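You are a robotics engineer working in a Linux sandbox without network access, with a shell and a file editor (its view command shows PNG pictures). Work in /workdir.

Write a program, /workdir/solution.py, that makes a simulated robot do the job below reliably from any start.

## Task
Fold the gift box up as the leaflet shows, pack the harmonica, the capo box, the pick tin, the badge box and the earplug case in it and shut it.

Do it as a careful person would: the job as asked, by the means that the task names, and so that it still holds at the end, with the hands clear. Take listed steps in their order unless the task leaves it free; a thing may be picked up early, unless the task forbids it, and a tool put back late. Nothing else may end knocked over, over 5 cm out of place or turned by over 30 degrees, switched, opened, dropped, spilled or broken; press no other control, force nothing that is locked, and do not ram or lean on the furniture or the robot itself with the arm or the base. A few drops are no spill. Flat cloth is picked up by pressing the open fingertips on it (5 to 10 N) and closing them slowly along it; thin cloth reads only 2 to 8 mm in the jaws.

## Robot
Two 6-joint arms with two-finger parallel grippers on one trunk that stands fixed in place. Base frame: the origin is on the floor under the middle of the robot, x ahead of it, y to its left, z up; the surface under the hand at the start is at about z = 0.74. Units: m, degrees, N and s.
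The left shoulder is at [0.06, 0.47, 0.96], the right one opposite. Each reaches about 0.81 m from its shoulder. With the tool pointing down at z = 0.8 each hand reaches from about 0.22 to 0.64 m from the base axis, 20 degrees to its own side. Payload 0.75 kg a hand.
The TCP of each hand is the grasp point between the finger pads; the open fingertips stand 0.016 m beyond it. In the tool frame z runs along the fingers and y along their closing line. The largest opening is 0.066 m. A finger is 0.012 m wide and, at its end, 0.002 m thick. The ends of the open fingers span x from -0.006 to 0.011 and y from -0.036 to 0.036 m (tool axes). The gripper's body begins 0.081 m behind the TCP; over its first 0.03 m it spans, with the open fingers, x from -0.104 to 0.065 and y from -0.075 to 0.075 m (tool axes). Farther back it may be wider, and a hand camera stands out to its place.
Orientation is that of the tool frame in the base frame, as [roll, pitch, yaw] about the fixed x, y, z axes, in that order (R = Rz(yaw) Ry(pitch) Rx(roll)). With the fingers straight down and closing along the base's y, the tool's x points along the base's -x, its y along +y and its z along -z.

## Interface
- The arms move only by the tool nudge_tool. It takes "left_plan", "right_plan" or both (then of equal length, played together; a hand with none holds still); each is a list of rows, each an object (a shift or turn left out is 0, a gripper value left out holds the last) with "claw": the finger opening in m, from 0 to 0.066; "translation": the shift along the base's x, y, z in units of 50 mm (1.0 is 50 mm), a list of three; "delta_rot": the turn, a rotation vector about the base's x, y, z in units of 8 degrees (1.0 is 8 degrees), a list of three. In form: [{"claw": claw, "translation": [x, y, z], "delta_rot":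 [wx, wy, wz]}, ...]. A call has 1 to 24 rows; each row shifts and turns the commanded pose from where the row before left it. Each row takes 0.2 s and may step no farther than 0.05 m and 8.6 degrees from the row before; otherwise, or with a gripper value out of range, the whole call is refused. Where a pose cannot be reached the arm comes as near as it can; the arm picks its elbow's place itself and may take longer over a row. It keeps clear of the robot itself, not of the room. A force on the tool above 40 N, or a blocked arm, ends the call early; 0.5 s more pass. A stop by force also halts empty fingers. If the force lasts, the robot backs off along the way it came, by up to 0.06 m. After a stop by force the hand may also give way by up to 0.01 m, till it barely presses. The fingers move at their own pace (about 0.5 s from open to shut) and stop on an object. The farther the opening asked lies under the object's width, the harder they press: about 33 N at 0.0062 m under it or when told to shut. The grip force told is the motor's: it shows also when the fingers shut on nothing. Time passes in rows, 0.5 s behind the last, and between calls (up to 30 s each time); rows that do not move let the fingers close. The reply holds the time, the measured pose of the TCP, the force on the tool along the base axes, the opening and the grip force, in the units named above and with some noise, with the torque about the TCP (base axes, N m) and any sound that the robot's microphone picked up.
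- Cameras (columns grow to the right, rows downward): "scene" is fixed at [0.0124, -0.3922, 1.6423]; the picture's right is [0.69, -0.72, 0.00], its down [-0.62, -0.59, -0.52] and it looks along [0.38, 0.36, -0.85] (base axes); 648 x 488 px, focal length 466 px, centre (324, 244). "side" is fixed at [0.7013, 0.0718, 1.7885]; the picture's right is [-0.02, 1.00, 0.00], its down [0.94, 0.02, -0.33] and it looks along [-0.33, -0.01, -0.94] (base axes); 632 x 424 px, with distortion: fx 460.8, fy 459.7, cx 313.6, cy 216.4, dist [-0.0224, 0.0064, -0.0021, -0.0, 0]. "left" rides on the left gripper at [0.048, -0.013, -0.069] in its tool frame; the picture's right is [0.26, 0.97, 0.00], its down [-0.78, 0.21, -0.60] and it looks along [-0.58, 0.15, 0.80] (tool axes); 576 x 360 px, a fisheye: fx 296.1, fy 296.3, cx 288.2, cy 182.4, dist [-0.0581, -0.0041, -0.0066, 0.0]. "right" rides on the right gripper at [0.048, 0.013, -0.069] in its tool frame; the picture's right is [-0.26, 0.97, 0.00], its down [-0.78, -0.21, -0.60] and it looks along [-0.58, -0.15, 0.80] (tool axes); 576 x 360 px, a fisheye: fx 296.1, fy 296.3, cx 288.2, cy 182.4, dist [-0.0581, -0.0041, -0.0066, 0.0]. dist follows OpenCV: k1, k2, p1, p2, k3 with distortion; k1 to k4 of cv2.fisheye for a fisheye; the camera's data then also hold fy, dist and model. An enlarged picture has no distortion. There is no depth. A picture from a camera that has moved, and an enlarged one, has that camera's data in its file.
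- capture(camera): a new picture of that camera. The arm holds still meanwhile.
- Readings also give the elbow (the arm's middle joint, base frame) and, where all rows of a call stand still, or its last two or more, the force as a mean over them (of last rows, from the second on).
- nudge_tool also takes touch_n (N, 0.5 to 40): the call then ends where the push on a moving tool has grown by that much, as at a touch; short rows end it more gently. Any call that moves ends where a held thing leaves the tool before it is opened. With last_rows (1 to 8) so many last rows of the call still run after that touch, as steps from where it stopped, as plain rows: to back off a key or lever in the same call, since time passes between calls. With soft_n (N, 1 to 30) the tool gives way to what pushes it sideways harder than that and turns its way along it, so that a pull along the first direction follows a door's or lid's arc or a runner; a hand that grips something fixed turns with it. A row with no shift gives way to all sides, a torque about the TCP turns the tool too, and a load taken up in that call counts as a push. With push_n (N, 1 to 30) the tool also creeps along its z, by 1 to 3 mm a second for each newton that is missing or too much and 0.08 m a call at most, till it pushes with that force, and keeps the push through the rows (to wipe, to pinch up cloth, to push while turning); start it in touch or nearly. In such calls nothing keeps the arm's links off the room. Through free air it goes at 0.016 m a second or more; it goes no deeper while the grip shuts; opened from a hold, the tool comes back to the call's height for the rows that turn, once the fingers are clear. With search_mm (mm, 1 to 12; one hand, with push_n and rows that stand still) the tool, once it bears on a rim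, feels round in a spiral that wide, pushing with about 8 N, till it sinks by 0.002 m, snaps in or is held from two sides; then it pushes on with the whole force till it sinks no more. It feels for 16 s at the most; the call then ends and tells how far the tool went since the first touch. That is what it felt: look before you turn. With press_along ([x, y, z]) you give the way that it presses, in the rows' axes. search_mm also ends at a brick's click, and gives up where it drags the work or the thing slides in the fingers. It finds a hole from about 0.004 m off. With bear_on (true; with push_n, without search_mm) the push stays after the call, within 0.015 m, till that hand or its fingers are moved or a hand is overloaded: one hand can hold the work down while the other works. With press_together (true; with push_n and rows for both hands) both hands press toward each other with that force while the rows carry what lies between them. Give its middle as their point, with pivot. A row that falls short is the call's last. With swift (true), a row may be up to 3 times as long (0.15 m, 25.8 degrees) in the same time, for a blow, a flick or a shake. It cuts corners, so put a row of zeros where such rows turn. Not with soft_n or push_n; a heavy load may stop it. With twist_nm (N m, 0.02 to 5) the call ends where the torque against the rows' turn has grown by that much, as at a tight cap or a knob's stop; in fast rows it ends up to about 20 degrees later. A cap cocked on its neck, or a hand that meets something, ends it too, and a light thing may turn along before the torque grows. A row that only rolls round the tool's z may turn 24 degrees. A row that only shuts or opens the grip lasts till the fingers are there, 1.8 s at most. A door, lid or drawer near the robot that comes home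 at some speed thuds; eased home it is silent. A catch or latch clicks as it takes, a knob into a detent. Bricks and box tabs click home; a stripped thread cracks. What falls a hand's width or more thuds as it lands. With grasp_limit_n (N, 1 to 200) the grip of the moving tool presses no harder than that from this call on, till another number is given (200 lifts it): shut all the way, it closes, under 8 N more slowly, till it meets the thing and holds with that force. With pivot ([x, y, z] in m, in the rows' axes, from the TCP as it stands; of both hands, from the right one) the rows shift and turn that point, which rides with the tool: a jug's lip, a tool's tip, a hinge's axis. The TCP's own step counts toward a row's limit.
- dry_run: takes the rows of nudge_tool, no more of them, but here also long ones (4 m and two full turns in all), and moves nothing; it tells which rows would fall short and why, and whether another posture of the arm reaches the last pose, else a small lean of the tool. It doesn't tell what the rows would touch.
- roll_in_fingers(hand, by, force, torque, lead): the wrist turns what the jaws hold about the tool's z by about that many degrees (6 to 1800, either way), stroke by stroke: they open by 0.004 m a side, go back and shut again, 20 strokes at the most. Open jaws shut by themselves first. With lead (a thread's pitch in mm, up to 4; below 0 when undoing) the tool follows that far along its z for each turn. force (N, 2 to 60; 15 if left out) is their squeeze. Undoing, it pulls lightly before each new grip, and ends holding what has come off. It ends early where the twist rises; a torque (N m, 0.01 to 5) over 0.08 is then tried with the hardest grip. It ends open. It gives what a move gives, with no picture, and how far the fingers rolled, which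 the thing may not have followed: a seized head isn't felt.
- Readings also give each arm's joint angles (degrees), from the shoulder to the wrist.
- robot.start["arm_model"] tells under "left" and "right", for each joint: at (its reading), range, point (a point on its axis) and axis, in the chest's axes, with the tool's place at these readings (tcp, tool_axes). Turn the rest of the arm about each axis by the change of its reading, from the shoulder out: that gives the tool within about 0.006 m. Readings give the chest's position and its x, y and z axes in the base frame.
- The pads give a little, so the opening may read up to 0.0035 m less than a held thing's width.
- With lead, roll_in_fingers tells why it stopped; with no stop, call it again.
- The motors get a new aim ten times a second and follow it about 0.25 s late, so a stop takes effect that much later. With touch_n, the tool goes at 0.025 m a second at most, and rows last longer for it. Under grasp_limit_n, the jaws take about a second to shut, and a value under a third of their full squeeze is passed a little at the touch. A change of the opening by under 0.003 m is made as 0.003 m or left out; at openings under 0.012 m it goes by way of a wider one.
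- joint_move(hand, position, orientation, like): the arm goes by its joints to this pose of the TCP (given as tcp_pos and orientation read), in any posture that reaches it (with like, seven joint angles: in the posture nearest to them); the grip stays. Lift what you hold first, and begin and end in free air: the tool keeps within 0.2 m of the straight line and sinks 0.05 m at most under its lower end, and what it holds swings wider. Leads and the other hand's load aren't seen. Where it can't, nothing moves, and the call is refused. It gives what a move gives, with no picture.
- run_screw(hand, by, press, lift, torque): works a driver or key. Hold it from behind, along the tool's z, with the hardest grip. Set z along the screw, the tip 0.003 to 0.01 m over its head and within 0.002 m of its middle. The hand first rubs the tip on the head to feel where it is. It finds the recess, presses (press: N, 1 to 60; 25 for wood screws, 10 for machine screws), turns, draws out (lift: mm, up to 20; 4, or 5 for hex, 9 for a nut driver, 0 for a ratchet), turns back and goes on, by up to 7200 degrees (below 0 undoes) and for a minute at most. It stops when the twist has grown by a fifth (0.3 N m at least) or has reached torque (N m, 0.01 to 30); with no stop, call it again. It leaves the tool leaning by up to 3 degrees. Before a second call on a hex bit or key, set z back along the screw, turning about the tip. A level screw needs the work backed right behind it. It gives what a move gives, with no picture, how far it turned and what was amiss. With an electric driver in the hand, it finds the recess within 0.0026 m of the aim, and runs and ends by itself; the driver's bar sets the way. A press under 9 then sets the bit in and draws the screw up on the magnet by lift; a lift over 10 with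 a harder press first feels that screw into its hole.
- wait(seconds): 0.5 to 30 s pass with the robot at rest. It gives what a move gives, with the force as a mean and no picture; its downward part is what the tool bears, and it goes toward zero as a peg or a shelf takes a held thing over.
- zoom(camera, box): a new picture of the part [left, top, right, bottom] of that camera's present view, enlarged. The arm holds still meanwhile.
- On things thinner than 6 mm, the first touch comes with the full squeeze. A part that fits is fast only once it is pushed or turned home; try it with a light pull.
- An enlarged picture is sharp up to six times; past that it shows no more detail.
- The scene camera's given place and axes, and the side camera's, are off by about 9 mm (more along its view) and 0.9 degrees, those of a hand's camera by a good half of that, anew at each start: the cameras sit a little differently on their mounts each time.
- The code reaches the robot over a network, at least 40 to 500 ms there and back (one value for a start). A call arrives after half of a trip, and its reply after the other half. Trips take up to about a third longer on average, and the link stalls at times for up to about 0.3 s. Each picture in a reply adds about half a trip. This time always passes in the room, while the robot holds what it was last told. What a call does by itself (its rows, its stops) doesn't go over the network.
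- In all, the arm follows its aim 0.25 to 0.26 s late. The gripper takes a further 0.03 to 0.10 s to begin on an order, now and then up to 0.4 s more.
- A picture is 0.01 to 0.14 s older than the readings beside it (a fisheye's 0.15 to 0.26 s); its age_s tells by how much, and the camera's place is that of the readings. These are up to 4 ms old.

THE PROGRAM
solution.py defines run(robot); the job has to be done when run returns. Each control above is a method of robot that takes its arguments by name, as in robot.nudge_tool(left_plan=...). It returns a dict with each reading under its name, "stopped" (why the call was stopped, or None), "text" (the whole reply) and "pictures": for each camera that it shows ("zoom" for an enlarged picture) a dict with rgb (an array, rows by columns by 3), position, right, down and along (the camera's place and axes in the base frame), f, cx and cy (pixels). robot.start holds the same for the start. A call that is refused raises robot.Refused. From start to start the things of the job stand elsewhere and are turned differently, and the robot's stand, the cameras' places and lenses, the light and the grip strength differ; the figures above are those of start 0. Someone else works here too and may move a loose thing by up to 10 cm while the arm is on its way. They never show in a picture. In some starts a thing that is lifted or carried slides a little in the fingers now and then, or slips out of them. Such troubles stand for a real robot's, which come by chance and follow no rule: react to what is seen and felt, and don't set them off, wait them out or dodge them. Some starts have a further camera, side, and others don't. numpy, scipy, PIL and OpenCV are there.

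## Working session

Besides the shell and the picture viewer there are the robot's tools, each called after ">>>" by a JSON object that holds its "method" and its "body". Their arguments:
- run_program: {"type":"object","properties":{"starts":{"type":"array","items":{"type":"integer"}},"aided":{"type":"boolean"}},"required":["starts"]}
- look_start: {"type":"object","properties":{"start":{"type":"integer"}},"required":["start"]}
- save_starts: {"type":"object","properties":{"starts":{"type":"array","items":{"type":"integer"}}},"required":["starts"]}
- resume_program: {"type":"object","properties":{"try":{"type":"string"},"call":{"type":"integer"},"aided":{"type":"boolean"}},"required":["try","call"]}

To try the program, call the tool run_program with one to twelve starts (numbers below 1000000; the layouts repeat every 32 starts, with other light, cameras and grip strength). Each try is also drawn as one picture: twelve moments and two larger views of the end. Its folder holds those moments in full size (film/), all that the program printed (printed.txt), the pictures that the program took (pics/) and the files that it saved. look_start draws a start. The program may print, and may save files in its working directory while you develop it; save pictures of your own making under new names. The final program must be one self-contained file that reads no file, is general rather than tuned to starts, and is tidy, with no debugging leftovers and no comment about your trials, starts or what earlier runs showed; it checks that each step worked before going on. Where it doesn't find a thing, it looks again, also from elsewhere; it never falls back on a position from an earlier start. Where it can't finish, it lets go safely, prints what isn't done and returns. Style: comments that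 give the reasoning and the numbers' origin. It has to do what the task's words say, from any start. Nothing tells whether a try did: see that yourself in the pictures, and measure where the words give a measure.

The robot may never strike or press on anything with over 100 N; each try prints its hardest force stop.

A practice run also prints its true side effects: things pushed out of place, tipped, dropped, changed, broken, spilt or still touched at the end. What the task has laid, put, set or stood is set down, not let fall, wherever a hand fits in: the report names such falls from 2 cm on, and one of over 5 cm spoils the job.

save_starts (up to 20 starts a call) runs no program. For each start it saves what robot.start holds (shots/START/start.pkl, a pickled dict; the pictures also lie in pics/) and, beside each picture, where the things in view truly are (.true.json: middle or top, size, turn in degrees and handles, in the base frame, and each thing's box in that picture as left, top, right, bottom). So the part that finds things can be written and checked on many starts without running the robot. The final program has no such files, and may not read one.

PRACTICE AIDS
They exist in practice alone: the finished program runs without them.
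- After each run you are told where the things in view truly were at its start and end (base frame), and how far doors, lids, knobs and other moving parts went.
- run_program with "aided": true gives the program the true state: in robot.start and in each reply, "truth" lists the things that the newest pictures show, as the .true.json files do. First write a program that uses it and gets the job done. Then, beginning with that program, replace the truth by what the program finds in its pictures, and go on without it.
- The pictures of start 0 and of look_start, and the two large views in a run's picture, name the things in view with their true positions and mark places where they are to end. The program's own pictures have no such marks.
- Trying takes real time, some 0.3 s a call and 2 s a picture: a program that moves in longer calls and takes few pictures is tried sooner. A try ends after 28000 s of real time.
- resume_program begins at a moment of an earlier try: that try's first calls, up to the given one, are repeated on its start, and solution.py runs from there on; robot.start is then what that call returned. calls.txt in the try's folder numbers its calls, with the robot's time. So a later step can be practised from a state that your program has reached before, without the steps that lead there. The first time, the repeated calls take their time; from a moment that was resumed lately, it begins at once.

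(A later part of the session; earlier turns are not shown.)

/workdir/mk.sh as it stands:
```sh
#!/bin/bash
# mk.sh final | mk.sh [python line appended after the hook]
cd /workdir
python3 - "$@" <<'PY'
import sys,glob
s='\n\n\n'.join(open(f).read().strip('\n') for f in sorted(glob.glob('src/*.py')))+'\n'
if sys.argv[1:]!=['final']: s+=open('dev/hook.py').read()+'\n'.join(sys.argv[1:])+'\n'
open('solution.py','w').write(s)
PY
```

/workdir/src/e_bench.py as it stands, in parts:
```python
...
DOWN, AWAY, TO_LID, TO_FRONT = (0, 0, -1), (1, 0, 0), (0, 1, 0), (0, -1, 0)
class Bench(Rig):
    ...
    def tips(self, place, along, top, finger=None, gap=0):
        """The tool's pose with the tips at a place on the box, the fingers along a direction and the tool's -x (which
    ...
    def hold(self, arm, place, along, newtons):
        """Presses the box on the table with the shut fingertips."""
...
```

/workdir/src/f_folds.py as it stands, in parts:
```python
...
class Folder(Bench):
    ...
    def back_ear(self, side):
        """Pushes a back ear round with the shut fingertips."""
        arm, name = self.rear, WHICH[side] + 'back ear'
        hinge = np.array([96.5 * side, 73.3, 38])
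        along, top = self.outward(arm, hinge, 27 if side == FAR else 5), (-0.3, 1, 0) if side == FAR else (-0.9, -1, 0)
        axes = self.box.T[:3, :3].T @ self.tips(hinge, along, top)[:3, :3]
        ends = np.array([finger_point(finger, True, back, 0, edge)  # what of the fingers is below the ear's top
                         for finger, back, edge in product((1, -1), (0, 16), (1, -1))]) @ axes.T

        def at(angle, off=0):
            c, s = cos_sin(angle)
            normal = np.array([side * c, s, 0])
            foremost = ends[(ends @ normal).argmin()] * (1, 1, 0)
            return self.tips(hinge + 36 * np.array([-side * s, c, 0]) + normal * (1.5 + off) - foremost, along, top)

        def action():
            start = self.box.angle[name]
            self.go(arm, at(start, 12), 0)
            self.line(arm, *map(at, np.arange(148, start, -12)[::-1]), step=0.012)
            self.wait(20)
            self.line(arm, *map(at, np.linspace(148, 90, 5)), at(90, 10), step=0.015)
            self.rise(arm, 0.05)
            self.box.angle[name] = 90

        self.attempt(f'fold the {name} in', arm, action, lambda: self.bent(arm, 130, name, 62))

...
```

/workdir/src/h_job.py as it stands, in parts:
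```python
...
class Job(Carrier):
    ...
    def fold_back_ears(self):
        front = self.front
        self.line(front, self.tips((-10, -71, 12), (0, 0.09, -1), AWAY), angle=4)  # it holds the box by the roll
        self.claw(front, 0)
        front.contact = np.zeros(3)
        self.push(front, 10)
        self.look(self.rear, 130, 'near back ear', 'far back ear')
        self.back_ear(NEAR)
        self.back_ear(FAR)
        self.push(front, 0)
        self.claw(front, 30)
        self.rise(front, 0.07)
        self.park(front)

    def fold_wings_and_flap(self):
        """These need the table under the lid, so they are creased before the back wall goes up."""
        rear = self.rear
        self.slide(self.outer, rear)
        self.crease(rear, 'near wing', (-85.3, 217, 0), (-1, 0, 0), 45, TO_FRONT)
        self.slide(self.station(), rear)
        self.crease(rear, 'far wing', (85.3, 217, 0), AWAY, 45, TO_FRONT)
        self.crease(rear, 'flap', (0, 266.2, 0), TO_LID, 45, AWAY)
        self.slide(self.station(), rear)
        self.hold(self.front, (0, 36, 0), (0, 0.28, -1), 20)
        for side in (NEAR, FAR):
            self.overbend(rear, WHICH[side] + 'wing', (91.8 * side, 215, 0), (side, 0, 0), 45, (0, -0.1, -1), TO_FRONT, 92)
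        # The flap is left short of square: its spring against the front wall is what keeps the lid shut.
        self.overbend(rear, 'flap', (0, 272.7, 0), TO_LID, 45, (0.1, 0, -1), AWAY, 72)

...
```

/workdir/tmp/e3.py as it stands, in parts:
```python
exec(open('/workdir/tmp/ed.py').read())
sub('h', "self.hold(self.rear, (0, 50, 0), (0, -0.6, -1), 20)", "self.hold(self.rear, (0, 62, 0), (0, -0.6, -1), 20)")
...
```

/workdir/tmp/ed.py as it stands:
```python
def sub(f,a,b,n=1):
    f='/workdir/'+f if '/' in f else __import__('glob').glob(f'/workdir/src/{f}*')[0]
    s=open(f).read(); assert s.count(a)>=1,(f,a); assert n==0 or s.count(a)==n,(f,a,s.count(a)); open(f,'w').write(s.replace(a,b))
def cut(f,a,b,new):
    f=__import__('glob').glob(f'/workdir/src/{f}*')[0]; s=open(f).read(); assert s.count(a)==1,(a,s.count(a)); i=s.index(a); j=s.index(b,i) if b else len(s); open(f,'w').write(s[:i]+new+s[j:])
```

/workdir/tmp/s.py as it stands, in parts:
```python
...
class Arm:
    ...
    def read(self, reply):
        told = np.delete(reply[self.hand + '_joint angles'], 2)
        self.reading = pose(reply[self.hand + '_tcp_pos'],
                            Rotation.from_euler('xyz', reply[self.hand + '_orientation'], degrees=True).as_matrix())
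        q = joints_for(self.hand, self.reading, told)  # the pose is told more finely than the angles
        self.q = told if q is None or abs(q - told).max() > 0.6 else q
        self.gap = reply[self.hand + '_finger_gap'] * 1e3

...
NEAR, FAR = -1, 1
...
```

```bash
cd /workdir && cat > tmp/e4.py <<'E'
exec(open('/workdir/tmp/ed.py').read())
sub('f', "27 if side == FAR else 5), (-0.3, 1, 0) if side == FAR else (-0.9, -1, 0)", "27 if side == FAR else 15), (-0.3, 1, 0) if side == FAR else TO_FRONT")
sub('h', "self.hold(self.front, (0, 36, 0), (0, 0.28, -1), 20)", "self.hold(self.front, (0, 33, 0), (0, 0.22, -1), 20)")
sub('h', "self.tips((-10, -71, 12), (0, 0.09, -1), AWAY)", "self.tips((-5, -71, 12), (0, 0.09, -1), AWAY)")
E
python3 tmp/e4.py; ./mk.sh; (python3 dev/mock2.py 0 > tmp/a.txt 2>&1 & python3 dev/mock2.py 30 > tmp/b.txt 2>&1; wait); cat tmp/a.txt tmp/b.txt | grep "fold_back\|fold_wings\|DONE\|TROU" | cut -c1-250
```

```text
near wing 13.0 13.0; far wing -0.1 -0.1; flap 12.3 12.3; harm>box:17 capo>box:inf capo:inf PULL capo>box:35 pick>box:14 badg>box:20 earp>box:6 DONE 682
     fold_back_ears/back_ear/go {'lbar-platform': 4}
     fold_back_ears/back_ear {'lbar-platform': 7, 'Ld405-Rbar': 26, 'Ld405-Rmotor': 29, 'Lfish-Rbar': 19}
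     fold_wings_and_flap/crease/strokes {'lbar-table': 0}
     fold_wings_and_flap/slide/drag {'rfish-near side': -1}
     fold_wings_and_flap/crease/land {'left r': -567}
     fold_wings_and_flap/hold/push {'rbar-front': 6, 'rbar-top': 5, 'rbar-inner': 7}
near wing 12.9 12.9; far wing -0.5 -0.4; flap 12.4 12.4; harm>box:10 capo>box:9 pick>box:14 badg>box:19 earp>box:13 DONE 675
     fold_back_ears/back_ear/go {'rbar-platform': 5}
     fold_back_ears/back_ear {'rbar-platform': 7, 'Lbar-Rd405': 26, 'Lmotor-Rd405': 29, 'Lbar-Rfish': 19}
     fold_wings_and_flap/crease/strokes {'rbar-table': 0}
     fold_wings_and_flap/slide/drag {'lfish-near side': -1}
     fold_wings_and_flap/crease/land {'right r': -568}
     fold_wings_and_flap/hold/push {'lbar-front': 7, 'lbar-top': 5, 'lbar-inner': 7}
```

>>> {"method": "run_program", "body": {"starts": [3,30,36,37,38,39,40,41,42,43,44,45], "aided": true}}

```text
start 3: the program ran to its end; ended at 2040 s after 973 calls; force stops 0; side effects: none; picture: runs/071_start3/film.png
truly, at the start (base frame, m): gift box middle [0.484, -0.029, 0.741], turned 18.0 degrees; harmonica middle [0.495, -0.302, 0.75], turned -55.0 degrees; gift box inside top [0.483, -0.028, 0.743], turned 18.0 degrees; capo box middle [0.398, -0.418, 0.75], turned 22.0 degrees; pick tin middle [0.613, -0.351, 0.749], turned 100.0 degrees; badge box middle [0.614, 0.228, 0.749], turned 72.0 degrees; earplug case middle [0.506, 0.372, 0.75], turned 63.0 degrees; gift box left front ear middle [0.399, -0.165, 0.741], turned to -0.0 degrees (shut 90.0, open 0.0); gift box left side middle [0.367, -0.068, 0.741], turned to 0.0 degrees (shut 90.0, open 0.0); gift box wall top middle [0.525, -0.156, 0.741], turned to -0.0 degrees (shut 90.0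, open 0.0); gift box front wall middle [0.516, -0.127, 0.741], turned to -0.0 degrees (shut 90.0, open 0.0); gift box inner wall middle [0.534, -0.184, 0.741], turned to -0.0 degrees (shut 90.0, open 0.0); gift box left lid wing middle [0.314, 0.13, 0.741], turned to 0.0 degrees (shut 90.0, open 0.0); gift box left back ear middle [0.335, 0.03, 0.741], turned to 0.0 degrees (shut 90.0, open 0.0); gift box lid middle [0.421, 0.162, 0.741], turned to 0.0 degrees (shut 90.0, open 0.0); gift box back wall middle [0.452, 0.069, 0.741], turned to -0.0 degrees (shut 90.0, open 0.0)
truly, at the end (base frame, m): gift box middle [0.372, -0.011, 0.741], turned 0.0 degrees; harmonica middle [0.342, -0.053, 0.753], turned 0.0 degrees; gift box inside top [0.372, -0.009, 0.743], turned 0.0 degrees; capo box middle [0.337, 0.034, 0.753], turned -3.0 degrees; pick tin middle [0.416, 0.019, 0.752], turned 1.0 degrees; badge box middle [0.343, -0.014, 0.752], turned -179.0 degrees; earplug case middle [0.43, -0.039, 0.753], turned -14.0 degrees; gift box wall top middle [0.371, -0.084, 0.795], turned to 87.4 degrees (shut 90.0, open 0.0); gift box left front ear middle [0.304, -0.084, 0.768], turned to 89.6 degrees (shut 90.0, open 0.0); gift box front wall middle [0.371, -0.088, 0.768], turned to 89.5 degrees (shut 90.0, open 0.0); gift box inner wall middle [0.371, -0.08, 0.769], turned to 91.9 degrees (shut 90.0, open 0.0); gift box lid flap middle [0.371, -0.076, 0.773], turned to 87.5 degrees (shut 90.0, open 0.0); gift box left back ear middle [0.305, 0.063, 0.768], turned to 89.4 degrees (shut 90.0, open 0.0); gift box back wall middle [0.373, 0.067, 0.768], turned to 87.6 degrees (shut 90.0, open 0.0); gift box right front ear middle [0.439, -0.085, 0.768], turned to 89.6 degrees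 (shut 90.0, open 0.0); gift box right back ear middle [0.44, 0.062, 0.768], turned to 89.5 degrees (shut 90.0, open 0.0)
truly, parts that move: gift box left front ear turns from 90 (shut) to 0 (open) degrees: -0 at the start, -64.3 to 143.2 on the way, 89.6 at the end; gift box left side turns from 90 (shut) to 0 (open) degrees: 0 at the start, 0 to 158 on the way, 89.3 at the end; gift box wall top turns from 90 (shut) to 0 (open) degrees: -0 at the start, -1.8 to 90.4 on the way, 87.4 at the end; gift box front wall turns from 90 (shut) to 0 (open) degrees: -0 at the start, -0.1 to 90.5 on the way, 89.5 at the end; gift box inner wall turns from 90 (shut) to 0 (open) degrees: -0 at the start, -0 to 126.8 on the way, 91.9 at the end; gift box left lid wing turns from 90 (shut) to 0 (open) degrees: 0 at the start, 0 to 156.4 on the way, 89.7 at the end; gift box left back ear turns from 90 (shut) to 0 (open) degrees: 0 at the start, -64.6 to 140.9 on the way, 89.4 at the end; gift box lid turns from 90 (shut) to 0 (open) degrees: 0 at the start, -0.6 to 92.3 on the way, 92.2 at the end
[0@0] [1@52] [2@125] near side 2.5 2.5; raise the near side: not done yet
near side 2.6 2.6; far side 2.9 3.0; inner 3.1 3.0; raise the inner: not done yet
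raise the inner: not done yet
[3@405] [4@430] 478 !! ['heard: click, click']
[5@485] [6@518] near wing 2.3 2.2; far wing 2.7 2.7; raise the far wing: not done yet
flap 2.9 2.8; [7@746] [8@792] move the harmonica: the harmonica is not between the fingers
[9@833] [10@854] [11@878] [12@902] [13@923] DONE 973

start 30: the program ran to its end; ended at 1959 s after 858 calls; force stops 0; side effects: none; picture: runs/071_start30/film.png
truly, at the start (base frame, m): gift box middle [0.458, 0.116, 0.741], turned 177.0 degrees; harmonica middle [0.637, -0.349, 0.75], turned 158.0 degrees; gift box inside top [0.458, 0.114, 0.743], turned 177.0 degrees; capo box middle [0.428, -0.397, 0.75], turned -171.0 degrees; pick tin middle [0.506, -0.28, 0.749], turned -166.0 degrees; badge box middle [0.36, 0.41, 0.749], turned 125.0 degrees; earplug case middle [0.622, 0.3, 0.75], turned -144.0 degrees; gift box right side middle [0.335, 0.122, 0.741], turned to 0.0 degrees (shut 90.0, open 0.0); gift box lid flap middle [0.443, -0.178, 0.741], turned to 0.0 degrees (shut 90.0, open 0.0); gift box right front ear middle [0.34, 0.224, 0.741], turned to -0.0 degrees (shut 90.0, open 0.0); gift box right lid wing middle [0.336, -0.083, 0.741], turned to 0.0 degrees (shut 90.0, open 0.0); gift box lid middle [0.448, -0.085, 0.741], turned to 0.0 degrees (shut 90.0, open 0.0); gift box right back ear middle [0.33, 0.02, 0.741], turned to 0.0 degrees (shut 90.0, open 0.0); gift box front wall middle [0.463, 0.219, 0.741], turned to -0.0 degrees (shut 90.0, open 0.0); gift box wall top middle [0.464, 0.249, 0.741], turned to -0.0 degrees (shut 90.0, open 0.0); gift box back wall middle [0.453, 0.013, 0.741], turned to -0.0 degrees (shut 90.0, open 0.0)
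truly, at the end (base frame, m): gift box middle [0.375, 0.014, 0.741], turned 180.0 degrees; harmonica middle [0.347, 0.058, 0.753], turned 179.0 degrees; gift box inside top [0.375, 0.012, 0.743], turned 180.0 degrees; capo box middle [0.34, -0.027, 0.753], turned -1.0 degrees; pick tin middle [0.43, -0.017, 0.752], turned -180.0 degrees; badge box middle [0.35, 0.015, 0.752], turned 180.0 degrees; earplug case middle [0.43, 0.04, 0.753], turned -176.0 degrees; gift box wall top middle [0.375, 0.088, 0.795], turned to 86.8 degrees (shut 90.0, open 0.0); gift box right front ear middle [0.308, 0.087, 0.768], turned to 89.6 degrees (shut 90.0, open 0.0); gift box front wall middle [0.375, 0.091, 0.768], turned to 89.5 degrees (shut 90.0, open 0.0); gift box inner wall middle [0.375, 0.084, 0.769], turned to 92.4 degrees (shut 90.0, open 0.0); gift box lid flap middle [0.375, 0.079, 0.773], turned to 87.5 degrees (shut 90.0, open 0.0); gift box right back ear middle [0.308, -0.059, 0.768], turned to 89.4 degrees (shut 90.0, open 0.0); gift box back wall middle [0.375, -0.064, 0.768], turned to 87.6 degrees (shut 90.0, open 0.0); gift box left front ear middle [0.443, 0.087, 0.768], turned to 89.6 degrees (shut 90.0, open 0.0); gift box left back ear middle [0.443, -0.06, 0.768], turned to 89.5 degrees (shut 90.0, open 0.0)
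truly, parts that move: gift box right side turns from 90 (shut) to 0 (open) degrees: 0 at the start, 0 to 152.7 on the way, 89.3 at the end; gift box lid flap turns from 90 (shut) to 0 (open) degrees: 0 at the start, 0 to 127.7 on the way, 87.5 at the end; gift box right front ear turns from 90 (shut) to 0 (open) degrees: -0 at the start, -46.3 to 144.5 on the way, 89.6 at the end; gift box right lid wing turns from 90 (shut) to 0 (open) degrees: 0 at the start, 0 to 157.8 on the way, 89.9 at the end; gift box lid turns from 90 (shut) to 0 (open) degrees: 0 at the start, -0.7 to 92.2 on the way, 92.2 at the end; gift box right back ear turns from 90 (shut) to 0 (open) degrees: 0 at the start, -46.7 to 139.7 on the way, 89.4 at the end; gift box front wall turns from 90 (shut) to 0 (open) degrees: -0 at the start, -0.1 to 90.6 on the way, 89.5 at the end; gift box wall top turns from 90 (shut) to 0 (open) degrees: -0 at the start, -1.5 to 89.8 on the way, 86.8 at the end
[0@0] [1@60] [2@99] near side 2.4 2.4; far side 2.9 2.6; inner 2.7 2.5; raise the inner: not done yet
[3@350] [4@375] 424 !! ['heard: click, click']
[5@430] [6@463] near wing 2.5 2.6; far wing 2.8 2.7; flap 2.8 2.7; [7@649] [8@695] [9@718] [10@743] [11@766] [12@788] [13@809] DONE 858

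start 36: the program ran to its end; ended at 2030 s after 888 calls; force stops 0; side effects: none; picture: runs/071_start36/film.png
truly, at the start (base frame, m): gift box middle [0.378, -0.128, 0.741], turned -26.0 degrees; harmonica middle [0.536, -0.409, 0.75], turned -62.0 degrees; gift box inside top [0.379, -0.127, 0.743], turned -26.0 degrees; capo box middle [0.42, -0.364, 0.75], turned -171.0 degrees; pick tin middle [0.428, -0.488, 0.749], turned -144.0 degrees; badge box middle [0.563, 0.28, 0.749], turned -132.0 degrees; earplug case middle [0.4, 0.393, 0.75], turned -12.0 degrees; gift box wall top middle [0.321, -0.248, 0.741], turned to -0.0 degrees (shut 90.0, open 0.0); gift box inner wall middle [0.308, -0.275, 0.741], turned to -0.0 degrees (shut 90.0, open 0.0); gift box front wall middle [0.334, -0.221, 0.741], turned to -0.0 degrees (shut 90.0, open 0.0); gift box right front ear middle [0.445, -0.274, 0.741], turned to -0.0 degrees (shut 90.0, open 0.0); gift box right side middle [0.489, -0.182, 0.741], turned to 0.0 degrees (shut 90.0, open 0.0); gift box left back ear middle [0.312, 0.017, 0.741], turned to 0.0 degrees (shut 90.0, open 0.0); gift box left front ear middle [0.223, -0.167, 0.741], turned to -0.0 degrees (shut 90.0, open 0.0); gift box left lid wing middle [0.366, 0.105, 0.741], turned to 0.0 degrees (shut 90.0, open 0.0); gift box left side middle [0.267, -0.075, 0.741], turned to 0.0 degrees (shut 90.0, open 0.0)
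truly, at the end (base frame, m): gift box middle [0.378, -0.018, 0.741], turned 0.0 degrees; harmonica middle [0.346, -0.063, 0.753], turned -178.0 degrees; gift box inside top [0.378, -0.017, 0.743], turned 0.0 degrees; capo box middle [0.343, 0.024, 0.753], turned -179.0 degrees; pick tin middle [0.426, 0.012, 0.752], turned -2.0 degrees; badge box middle [0.351, -0.02, 0.752], turned -179.0 degrees; earplug case middle [0.432, -0.043, 0.753], turned -89.0 degrees; gift box wall top middle [0.378, -0.092, 0.794], turned to 92.9 degrees (shut 90.0, open 0.0); gift box left front ear middle [0.31, -0.091, 0.768], turned to 89.6 degrees (shut 90.0, open 0.0); gift box front wall middle [0.378, -0.095, 0.768], turned to 89.5 degrees (shut 90.0, open 0.0); gift box inner wall middle [0.378, -0.088, 0.768], turned to 86.3 degrees (shut 90.0, open 0.0); gift box lid flap middle [0.378, -0.083, 0.772], turned to 87.3 degrees (shut 90.0, open 0.0); gift box left back ear middle [0.311, 0.056, 0.768], turned to 89.5 degrees (shut 90.0, open 0.0); gift box right front ear middle [0.445, -0.092, 0.768], turned to 89.6 degrees (shut 90.0, open 0.0); gift box back wall middle [0.379, 0.059, 0.768], turned to 87.7 degrees (shut 90.0, open 0.0); gift box left side middle [0.281, -0.018, 0.768], turned to 89.6 degrees (shut 90.0, open 0.0)
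truly, parts that move: gift box wall top turns from 90 (shut) to 0 (open) degrees: -0 at the start, -0.1 to 97.2 on the way, 92.9 at the end; gift box inner wall turns from 90 (shut) to 0 (open) degrees: -0 at the start, -1.4 to 109.6 on the way, 86.3 at the end; gift box front wall turns from 90 (shut) to 0 (open) degrees: -0 at the start, -0.5 to 90.6 on the way, 89.5 at the end; gift box right front ear turns from 90 (shut) to 0 (open) degrees: -0 at the start, -65.7 to 144.4 on the way, 89.6 at the end; gift box right side turns from 90 (shut) to 0 (open) degrees: 0 at the start, 0 to 158.5 on the way, 90.1 at the end; gift box left back ear turns from 90 (shut) to 0 (open) degrees: 0 at the start, -52.8 to 140.6 on the way, 89.5 at the end; gift box left front ear turns from 90 (shut) to 0 (open) degrees: -0 at the start, -52.5 to 143.6 on the way, 89.6 at the end; gift box left lid wing turns from 90 (shut) to 0 (open) degrees: 0 at the start, 0 to 157.9 on the way, 89.6 at the end
[0@0] [1@52] [2@99] slide the box: not done yet
near side 2.5 2.7; far side 2.5 2.6; inner 2.6 2.6; raise the inner: not done yet
[3@376] [4@401] 451 !! ['heard: click, click']
[5@457] [6@490] near wing 2.2 2.3; far wing 3.1 3.1; flap 2.9 3.1; [7@680] [8@726] [9@749] [10@771] [11@795] [12@815] [13@839] DONE 888

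start 37: the program ran to its end; ended at 142 s after 84 calls; force stops 0; side effects: none; picture: runs/071_start37/film.png
truly, at the start (base frame, m): gift box middle [0.384, -0.014, 0.741], turned -16.0 degrees; harmonica middle [0.455, -0.48, 0.75], turned -107.0 degrees; gift box inside top [0.384, -0.012, 0.743], turned -16.0 degrees; capo box middle [0.234, -0.354, 0.75], turned 21.0 degrees; pick tin middle [0.454, -0.331, 0.749], turned 71.0 degrees; badge box middle [0.254, 0.323, 0.749], turned -8.0 degrees; earplug case middle [0.374, 0.481, 0.75], turned -135.0 degrees; gift box inner wall middle [0.339, -0.17, 0.741], turned to -0.0 degrees (shut 90.0, open 0.0); gift box wall top middle [0.347, -0.142, 0.741], turned to -0.0 degrees (shut 90.0, open 0.0); gift box front wall middle [0.355, -0.113, 0.741], turned to -0.0 degrees (shut 90.0, open 0.0); gift box right front ear middle [0.474, -0.146, 0.741], turned to -0.0 degrees (shut 90.0, open 0.0); gift box left back ear middle [0.294, 0.119, 0.741], turned to 0.0 degrees (shut 90.0, open 0.0); gift box back wall middle [0.413, 0.085, 0.741], turned to -0.0 degrees (shut 90.0, open 0.0); gift box left side middle [0.266, 0.02, 0.741], turned to 0.0 degrees (shut 90.0, open 0.0); gift box left lid wing middle [0.333, 0.214, 0.741], turned to 0.0 degrees (shut 90.0, open 0.0); gift box lid middle [0.44, 0.18, 0.741], turned to 0.0 degrees (shut 90.0, open 0.0)
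truly, at the end (base frame, m): gift box middle [0.384, -0.014, 0.741], turned -16.0 degrees; harmonica middle [0.455, -0.48, 0.75], turned -107.0 degrees; gift box inside top [0.384, -0.012, 0.743], turned -16.0 degrees; capo box middle [0.234, -0.354, 0.75], turned 21.0 degrees; pick tin middle [0.454, -0.331, 0.749], turned 71.0 degrees; badge box middle [0.254, 0.323, 0.749], turned -8.0 degrees; earplug case middle [0.374, 0.481, 0.75], turned -135.0 degrees; gift box left back ear middle [0.294, 0.119, 0.741], turned to 0.0 degrees (shut 90.0, open 0.0); gift box left lid wing middle [0.333, 0.214, 0.741], turned to 0.0 degrees (shut 90.0, open 0.0); gift box back wall middle [0.413, 0.085, 0.741], turned to -0.0 degrees (shut 90.0, open 0.0); gift box lid middle [0.44, 0.18, 0.741], turned to 0.0 degrees (shut 90.0, open 0.0); gift box left side middle [0.266, 0.02, 0.741], turned to 0.0 degrees (shut 90.0, open 0.0); gift box lid flap middle [0.466, 0.269, 0.741], turned to 0.0 degrees (shut 90.0, open 0.0); gift box right lid wing middle [0.549, 0.152, 0.741], turned to 0.0 degrees (shut 90.0, open 0.0); gift box right back ear middle [0.531, 0.051, 0.741], turned to 0.0 degrees (shut 90.0, open 0.0); gift box right side middle [0.502, -0.048, 0.741], turned to 0.0 degrees (shut 90.0, open 0.0)
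truly, parts that move: gift box inner wall turns from 90 (shut) to 0 (open) degrees: -0 at the start, -0 to -0 on the way, -0 at the end; gift box wall top turns from 90 (shut) to 0 (open) degrees: -0 at the start, -0 to -0 on the way, -0 at the end; gift box front wall turns from 90 (shut) to 0 (open) degrees: -0 at the start, -0 to -0 on the way, -0 at the end; gift box right front ear turns from 90 (shut) to 0 (open) degrees: -0 at the start, -0 to -0 on the way, -0 at the end; gift box left back ear turns from 90 (shut) to 0 (open) degrees: 0 at the start, 0 to 0 on the way, 0 at the end; gift box back wall turns from 90 (shut) to 0 (open) degrees: -0 at the start, -0 to -0 on the way, -0 at the end; gift box left side turns from 90 (shut) to 0 (open) degrees: 0 at the start, 0 to 0 on the way, 0 at the end; gift box left lid wing turns from 90 (shut) to 0 (open) degrees: 0 at the start, 0 to 0 on the way, 0 at the end
[0@0] TROUBLE find the box and the things 84 cannot find the badge box or the capo box

start 38: the program ran to its end; ended at 1993 s after 956 calls; force stops 1, the hardest at 120 N; side effects: none; picture: runs/071_start38/film.png
truly, at the start (base frame, m): gift box middle [0.451, -0.048, 0.741], turned 21.0 degrees; harmonica middle [0.626, -0.407, 0.75], turned 75.0 degrees; gift box inside top [0.451, -0.046, 0.743], turned 21.0 degrees; capo box middle [0.347, -0.434, 0.75], turned -167.0 degrees; pick tin middle [0.377, -0.326, 0.749], turned 72.0 degrees; badge box middle [0.484, 0.384, 0.749], turned 90.0 degrees; earplug case middle [0.369, 0.432, 0.75], turned 124.0 degrees; gift box lid middle [0.38, 0.141, 0.741], turned to 0.0 degrees (shut 90.0, open 0.0); gift box back wall middle [0.415, 0.049, 0.741], turned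 to -0.0 degrees (shut 90.0, open 0.0); gift box left lid wing middle [0.274, 0.104, 0.741], turned to 0.0 degrees (shut 90.0, open 0.0); gift box left back ear middle [0.3, 0.005, 0.741], turned to 0.0 degrees (shut 90.0, open 0.0); gift box left front ear middle [0.373, -0.187, 0.741], turned to -0.0 degrees (shut 90.0, open 0.0); gift box lid flap middle [0.347, 0.228, 0.741], turned to 0.0 degrees (shut 90.0, open 0.0); gift box left side middle [0.336, -0.091, 0.741], turned to 0.0 degrees (shut 90.0, open 0.0); gift box front wall middle [0.488, -0.144, 0.741], turned to -0.0 degrees (shut 90.0, open 0.0); gift box wall top middle [0.498, -0.172, 0.741], turned to -0.0 degrees (shut 90.0, open 0.0)
truly, at the end (base frame, m): gift box middle [0.378, -0.023, 0.741], turned 0.0 degrees; harmonica middle [0.348, -0.066, 0.753], turned 2.0 degrees; gift box inside top [0.378, -0.021, 0.743], turned 0.0 degrees; capo box middle [0.345, 0.023, 0.753], turned 178.0 degrees; pick tin middle [0.427, 0.009, 0.752], turned 178.0 degrees; badge box middle [0.35, -0.028, 0.752], turned -1.0 degrees; earplug case middle [0.435, -0.049, 0.753], turned 26.0 degrees; gift box wall top middle [0.377, -0.096, 0.794], turned to 93.3 degrees (shut 90.0, open 0.0); gift box left front ear middle [0.31, -0.096, 0.768], turned to 89.6 degrees (shut 90.0, open 0.0); gift box front wall middle [0.377, -0.1, 0.768], turned to 89.5 degrees (shut 90.0, open 0.0); gift box inner wall middle [0.377, -0.092, 0.768], turned to 85.9 degrees (shut 90.0, open 0.0); gift box lid flap middle [0.377, -0.088, 0.772], turned to 87.3 degrees (shut 90.0, open 0.0); gift box left back ear middle [0.311, 0.051, 0.768], turned to 89.5 degrees (shut 90.0, open 0.0); gift box right front ear middle [0.444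, -0.097, 0.768], turned to 89.6 degrees (shut 90.0, open 0.0); gift box back wall middle [0.378, 0.055, 0.768], turned to 87.6 degrees (shut 90.0, open 0.0); gift box left side middle [0.281, -0.022, 0.768], turned to 89.6 degrees (shut 90.0, open 0.0)
truly, parts that move: gift box lid turns from 90 (shut) to 0 (open) degrees: 0 at the start, -0.7 to 92.5 on the way, 92.5 at the end; gift box back wall turns from 90 (shut) to 0 (open) degrees: -0 at the start, -3.5 to 90.6 on the way, 87.6 at the end; gift box left lid wing turns from 90 (shut) to 0 (open) degrees: 0 at the start, -0.2 to 160.8 on the way, 89 at the end; gift box left back ear turns from 90 (shut) to 0 (open) degrees: 0 at the start, -61.2 to 140.5 on the way, 89.5 at the end; gift box left front ear turns from 90 (shut) to 0 (open) degrees: -0 at the start, -60.8 to 144.4 on the way, 89.6 at the end; gift box lid flap turns from 90 (shut) to 0 (open) degrees: 0 at the start, 0 to 128 on the way, 87.3 at the end; gift box left side turns from 90 (shut) to 0 (open) degrees: 0 at the start, 0 to 156.9 on the way, 89.6 at the end; gift box front wall turns from 90 (shut) to 0 (open) degrees: -0 at the start, -0.6 to 90.7 on the way, 89.5 at the end
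[0@0] [1@56] [2@96] slide the box: not done yet
near side 2.5 2.3; far side 3.1 3.1; inner 3.1 3.2; 245 !! ['stopped in row 2 (right hand): the force on the tool passed ']
raise the inner: stopped in row 2 (right hand): the force on the tool passed its limit at 120 N (the readings are from after the stop); the commanded pose is now the measured one
raise the inner: not done yet
inner 2.6 2.8; raise the inner: not done yet
raise the inner: not done yet
slide the box: not done yet
[3@418] [4@443] 477 !! ['stopped in row 2 (right hand): the held thing left the tool;']
499 !! ['heard: click, click']
[5@505] [6@538] near wing 2.1 2.1; far wing 2.7 2.8; flap 2.8 3.0; [7@740] [8@786] 800 fit 0.00 moved [0. 0.] off [-0.4  4.1] 0.4 
[9@810] [10@835] [11@862] [12@884] [13@906] DONE 956

start 39: the program ran to its end; ended at 2134 s after 962 calls; force stops 0; side effects: none; picture: runs/071_start39/film.png
truly, at the start (base frame, m): gift box middle [0.367, -0.089, 0.741], turned -17.0 degrees; harmonica middle [0.474, -0.416, 0.75], turned 119.0 degrees; gift box inside top [0.367, -0.087, 0.743], turned -17.0 degrees; capo box middle [0.341, -0.36, 0.75], turned -19.0 degrees; pick tin middle [0.627, -0.383, 0.749], turned 133.0 degrees; badge box middle [0.399, 0.448, 0.749], turned 153.0 degrees; earplug case middle [0.513, 0.296, 0.75], turned -176.0 degrees; gift box front wall middle [0.336, -0.187, 0.741], turned to -0.0 degrees (shut 90.0, open 0.0); gift box wall top middle [0.327, -0.216, 0.741], turned to -0.0 degrees (shut 90.0, open 0.0); gift box inner wall middle [0.318, -0.244, 0.741], turned to -0.0 degrees (shut 90.0, open 0.0); gift box left lid wing middle [0.32, 0.14, 0.741], turned to 0.0 degrees (shut 90.0, open 0.0); gift box left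 back ear middle [0.28, 0.046, 0.741], turned to 0.0 degrees (shut 90.0, open 0.0); gift box lid middle [0.426, 0.103, 0.741], turned to 0.0 degrees (shut 90.0, open 0.0); gift box right front ear middle [0.453, -0.223, 0.741], turned to -0.0 degrees (shut 90.0, open 0.0); gift box back wall middle [0.397, 0.01, 0.741], turned to -0.0 degrees (shut 90.0, open 0.0); gift box right side middle [0.484, -0.125, 0.741], turned to 0.0 degrees (shut 90.0, open 0.0)
truly, at the end (base frame, m): gift box middle [0.381, -0.017, 0.741], turned -1.0 degrees; harmonica middle [0.346, -0.064, 0.753], turned 180.0 degrees; gift box inside top [0.381, -0.015, 0.743], turned -1.0 degrees; capo box middle [0.346, 0.028, 0.753], turned -4.0 degrees; pick tin middle [0.432, 0.011, 0.752], turned -179.0 degrees; badge box middle [0.351, -0.017, 0.752], turned -1.0 degrees; earplug case middle [0.437, -0.045, 0.753], turned -128.0 degrees; gift box wall top middle [0.379, -0.09, 0.795], turned to 89.7 degrees (shut 90.0, open 0.0); gift box left front ear middle [0.312, -0.088, 0.768], turned to 89.6 degrees (shut 90.0, open 0.0); gift box front wall middle [0.379, -0.093, 0.768], turned to 89.5 degrees (shut 90.0, open 0.0); gift box inner wall middle [0.379, -0.086, 0.768], turned to 89.5 degrees (shut 90.0, open 0.0); gift box lid flap middle [0.379, -0.082, 0.772], turned to 87.1 degrees (shut 90.0, open 0.0); gift box left back ear middle [0.315, 0.058, 0.768], turned to 89.5 degrees (shut 90.0, open 0.0); gift box back wall middle [0.383, 0.061, 0.768], turned to 87.7 degrees (shut 90.0, open 0.0); gift box right front ear middle [0.446, -0.092, 0.768], turned to 89.6 degrees (shut 90.0, open 0.0); gift box right back ear middle [0.45, 0.055, 0.768], turned to 89.5 degrees (shut 90.0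, open 0.0)
truly, parts that move: gift box front wall turns from 90 (shut) to 0 (open) degrees: -0 at the start, -0.1 to 90.6 on the way, 89.5 at the end; gift box wall top turns from 90 (shut) to 0 (open) degrees: -0 at the start, -0.2 to 92.8 on the way, 89.7 at the end; gift box inner wall turns from 90 (shut) to 0 (open) degrees: -0 at the start, -0 to 126.1 on the way, 89.5 at the end; gift box left lid wing turns from 90 (shut) to 0 (open) degrees: 0 at the start, 0 to 159.1 on the way, 89.6 at the end; gift box left back ear turns from 90 (shut) to 0 (open) degrees: 0 at the start, -57.8 to 141.8 on the way, 89.5 at the end; gift box lid turns from 90 (shut) to 0 (open) degrees: 0 at the start, -1.1 to 93 on the way, 92.7 at the end; gift box right front ear turns from 90 (shut) to 0 (open) degrees: -0 at the start, -72.5 to 144.1 on the way, 89.6 at the end; gift box back wall turns from 90 (shut) to 0 (open) degrees: -0 at the start, -2.2 to 90.5 on the way, 87.7 at the end
[0@0] [1@56] move the earplug case: the earplug case is not between the fingers
[2@135] slide the box: not done yet
near side 2.5 2.6; raise the near side: not done yet
near side 2.6 2.7; far side 2.7 2.5; inner 2.7 2.8; raise the inner: not done yet
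[3@411] [4@436] 482 !! ['heard: click, click']
[5@488] [6@521] near wing 2.4 2.2; raise the near wing: not done yet
near wing 2.6 2.5; far wing 2.4 2.5; raise the far wing: not done yet
far wing 2.7 2.6; flap 3.1 3.1; [7@747] [8@793] 804 fit 0.00 moved [0. 0.] off [-2.1  2.2] 0.9 
[9@813] [10@838] [11@863] [12@888] [13@912] DONE 962

start 40: the program ran to its end; ended at 2150 s after 919 calls; force stops 0; side effects: none; picture: runs/071_start40/film.png
truly, at the start (base frame, m): gift box middle [0.459, -0.139, 0.741], turned 30.0 degrees; harmonica middle [0.661, -0.405, 0.75], turned 68.0 degrees; gift box inside top [0.458, -0.137, 0.743], turned 30.0 degrees; capo box middle [0.552, -0.407, 0.75], turned 35.0 degrees; pick tin middle [0.343, -0.353, 0.749], turned 11.0 degrees; badge box middle [0.419, 0.289, 0.749], turned 66.0 degrees; earplug case middle [0.572, 0.325, 0.75], turned -9.0 degrees; gift box left front ear middle [0.402, -0.289, 0.741], turned to -0.0 degrees (shut 90.0, open 0.0); gift box inner wall middle [0.539, -0.28, 0.741], turned to -0.0 degrees (shut 90.0, open 0.0); gift box wall top middle [0.525, -0.255, 0.741], turned to -0.0 degrees (shut 90.0, open 0.0); gift box front wall middle [0.51, -0.229, 0.741], turned to -0.0 degrees (shut 90.0, open 0.0); gift box left side middle [0.352, -0.199, 0.741], turned to 0.0 degrees (shut 90.0, open 0.0); gift box left lid wing middle [0.26, -0.016, 0.741], turned to 0.0 degrees (shut 90.0, open 0.0); gift box lid middle [0.36, 0.036, 0.741], turned to -0.0 degrees (shut 90.0, open 0.0); gift box lid flap middle [0.313, 0.118, 0.741], turned to 0.0 degrees (shut 90.0, open 0.0); gift box back wall middle [0.408, -0.049, 0.741], turned to -0.0 degrees (shut 90.0, open 0.0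)
truly, at the end (base frame, m): gift box middle [0.382, -0.014, 0.741], turned 0.0 degrees; harmonica middle [0.356, -0.058, 0.753], turned -1.0 degrees; gift box inside top [0.382, -0.012, 0.743], turned 0.0 degrees; capo box middle [0.347, 0.031, 0.753], turned -2.0 degrees; pick tin middle [0.436, 0.018, 0.752], turned 179.0 degrees; badge box middle [0.36, -0.018, 0.752], turned 180.0 degrees; earplug case middle [0.439, -0.041, 0.753], turned -32.0 degrees; gift box wall top middle [0.382, -0.087, 0.795], turned to 83.3 degrees (shut 90.0, open 0.0); gift box left front ear middle [0.314, -0.087, 0.768], turned to 89.6 degrees (shut 90.0, open 0.0); gift box front wall middle [0.382, -0.09, 0.768], turned to 89.5 degrees (shut 90.0, open 0.0); gift box inner wall middle [0.382, -0.083, 0.769], turned to 95.9 degrees (shut 90.0, open 0.0); gift box lid flap middle [0.382, -0.079, 0.773], turned to 87.6 degrees (shut 90.0, open 0.0); gift box left back ear middle [0.315, 0.06, 0.768], turned to 89.4 degrees (shut 90.0, open 0.0); gift box back wall middle [0.383, 0.064, 0.768], turned to 87.6 degrees (shut 90.0, open 0.0); gift box right front ear middle [0.449, -0.087, 0.768], turned to 89.6 degrees (shut 90.0, open 0.0); gift box right back ear middle [0.45, 0.059, 0.768], turned to 89.5 degrees (shut 90.0, open 0.0)
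truly, parts that move: gift box left front ear turns from 90 (shut) to 0 (open) degrees: -0 at the start, -65.7 to 144.1 on the way, 89.6 at the end; gift box inner wall turns from 90 (shut) to 0 (open) degrees: -0 at the start, -1.4 to 125.5 on the way, 95.9 at the end; gift box wall top turns from 90 (shut) to 0 (open) degrees: -0 at the start, -0.1 to 91.2 on the way, 83.3 at the end; gift box front wall turns from 90 (shut) to 0 (open) degrees: -0 at the start, -0.6 to 90.5 on the way, 89.5 at the end; gift box left side turns from 90 (shut) to 0 (open) degrees: 0 at the start, 0 to 158.5 on the way, 89.3 at the end; gift box left lid wing turns from 90 (shut) to 0 (open) degrees: 0 at the start, 0 to 158.1 on the way, 89.5 at the end; gift box lid turns from 90 (shut) to 0 (open) degrees: -0 at the start, -0.6 to 92.1 on the way, 92.1 at the end; gift box lid flap turns from 90 (shut) to 0 (open) degrees: 0 at the start, 0 to 128.2 on the way, 87.6 at the end
[0@0] [1@56] [2@97] near side 2.1 1.9; far side 2.4 2.3; inner 2.6 2.8; raise the inner: not done yet
[3@348] [4@373] 408 !! ['stopped in row 4 (right hand): the held thing left the tool;']
409 !! ['stopped in row 1 (right hand): the held thing left the tool;']
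424 !! ['heard: click, click']
[5@431] [6@464] near wing 2.1 2.0; raise the near wing: not done yet
near wing 2.6 2.6; far wing 2.6 2.7; raise the far wing: not done yet
flap 3.0 3.0; [7@689] slide the box: not done yet
[8@752] 766 fit 0.00 moved [0. 0.] off [-5.  -0.8] 0.1 
[9@776] [10@798] [11@824] [12@847] [13@870] DONE 919

start 41: the program ran to its end; ended at 2027 s after 937 calls; force stops 0; side effects: none; picture: runs/071_start41/film.png
truly, at the start (base frame, m): gift box middle [0.411, -0.111, 0.741], turned -8.0 degrees; harmonica middle [0.544, -0.308, 0.75], turned 162.0 degrees; gift box inside top [0.411, -0.109, 0.743], turned -8.0 degrees; capo box middle [0.374, -0.378, 0.75], turned -110.0 degrees; pick tin middle [0.503, -0.448, 0.749], turned -88.0 degrees; badge box middle [0.529, 0.273, 0.749], turned 147.0 degrees; earplug case middle [0.423, 0.353, 0.75], turned -168.0 degrees; gift box left lid wing middle [0.328, 0.108, 0.741], turned to 0.0 degrees (shut 90.0, open 0.0); gift box left back ear middle [0.304, 0.008, 0.741], turned to 0.0 degrees (shut 90.0, open 0.0); gift box lid middle [0.439, 0.089, 0.741], turned to 0.0 degrees (shut 90.0, open 0.0); gift box back wall middle [0.425, -0.008, 0.741], turned to -0.0 degrees (shut 90.0, open 0.0); gift box lid flap middle [0.452, 0.181, 0.741], turned to 0.0 degrees (shut 90.0, open 0.0); gift box left side middle [0.289, -0.093, 0.741], turned to 0.0 degrees (shut 90.0, open 0.0); gift box right lid wing middle [0.551, 0.076, 0.741], turned to 0.0 degrees (shut 90.0, open 0.0); gift box wall top middle [0.392, -0.242, 0.741], turned to -0.0 degrees (shut 90.0, open 0.0); gift box inner wall middle [0.388, -0.271, 0.741], turned to -0.0 degrees (shut 90.0, open 0.0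)
truly, at the end (base frame, m): gift box middle [0.378, -0.017, 0.741], turned 0.0 degrees; harmonica middle [0.351, -0.059, 0.753], turned -179.0 degrees; gift box inside top [0.378, -0.016, 0.743], turned 0.0 degrees; capo box middle [0.344, 0.032, 0.753], turned -180.0 degrees; pick tin middle [0.426, 0.014, 0.752], turned 2.0 degrees; badge box middle [0.35, -0.02, 0.752], turned 180.0 degrees; earplug case middle [0.437, -0.046, 0.753], turned 123.0 degrees; gift box wall top middle [0.378, -0.091, 0.795], turned to 90.5 degrees (shut 90.0, open 0.0); gift box left front ear middle [0.31, -0.091, 0.768], turned to 89.6 degrees (shut 90.0, open 0.0); gift box front wall middle [0.378, -0.094, 0.768], turned to 89.5 degrees (shut 90.0, open 0.0); gift box inner wall middle [0.378, -0.087, 0.768], turned to 88.8 degrees (shut 90.0, open 0.0); gift box lid flap middle [0.378, -0.083, 0.772], turned to 87.3 degrees (shut 90.0, open 0.0); gift box left back ear middle [0.31, 0.056, 0.768], turned to 89.4 degrees (shut 90.0, open 0.0); gift box back wall middle [0.378, 0.06, 0.768], turned to 87.6 degrees (shut 90.0, open 0.0); gift box right front ear middle [0.445, -0.091, 0.768], turned to 89.6 degrees (shut 90.0, open 0.0); gift box right back ear middle [0.445, 0.056, 0.768], turned to 89.5 degrees (shut 90.0, open 0.0)
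truly, parts that move: gift box left lid wing turns from 90 (shut) to 0 (open) degrees: 0 at the start, 0 to 157.7 on the way, 89.4 at the end; gift box left back ear turns from 90 (shut) to 0 (open) degrees: 0 at the start, -59.7 to 139.1 on the way, 89.4 at the end; gift box lid turns from 90 (shut) to 0 (open) degrees: 0 at the start, -0.9 to 92.4 on the way, 92.4 at the end; gift box back wall turns from 90 (shut) to 0 (open) degrees: -0 at the start, -2.1 to 90.6 on the way, 87.6 at the end; gift box lid flap turns from 90 (shut) to 0 (open) degrees: 0 at the start, 0 to 127.8 on the way, 87.3 at the end; gift box left side turns from 90 (shut) to 0 (open) degrees: 0 at the start, 0 to 156.5 on the way, 89.3 at the end; gift box right lid wing turns from 90 (shut) to 0 (open) degrees: 0 at the start, 0 to 160.5 on the way, 95.4 at the end; gift box wall top turns from 90 (shut) to 0 (open) degrees: -0 at the start, -0.8 to 93.8 on the way, 90.5 at the end
[0@0] [1@52] [2@120] near side 2.8 3.0; far side 2.7 2.6; inner 2.9 3.1; raise the inner: not done yet
[3@370] [4@395] 445 !! ['heard: click, click']
[5@452] [6@485] near wing 2.2 2.1; far wing 2.5 2.4; raise the far wing: not done yet
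far wing 2.8 2.9; flap 2.9 2.9; raise the flap: not done yet
[7@713] [8@759] 773 fit 0.00 moved [0. 0.] off [0.6 3.6] 1.0 
[9@783] [10@808] [11@834] [12@856] [13@887] DONE 937

start 42: the program ran to its end; ended at 2027 s after 920 calls; force stops 1, the hardest at 40 N; side effects: none; picture: runs/071_start42/film.png
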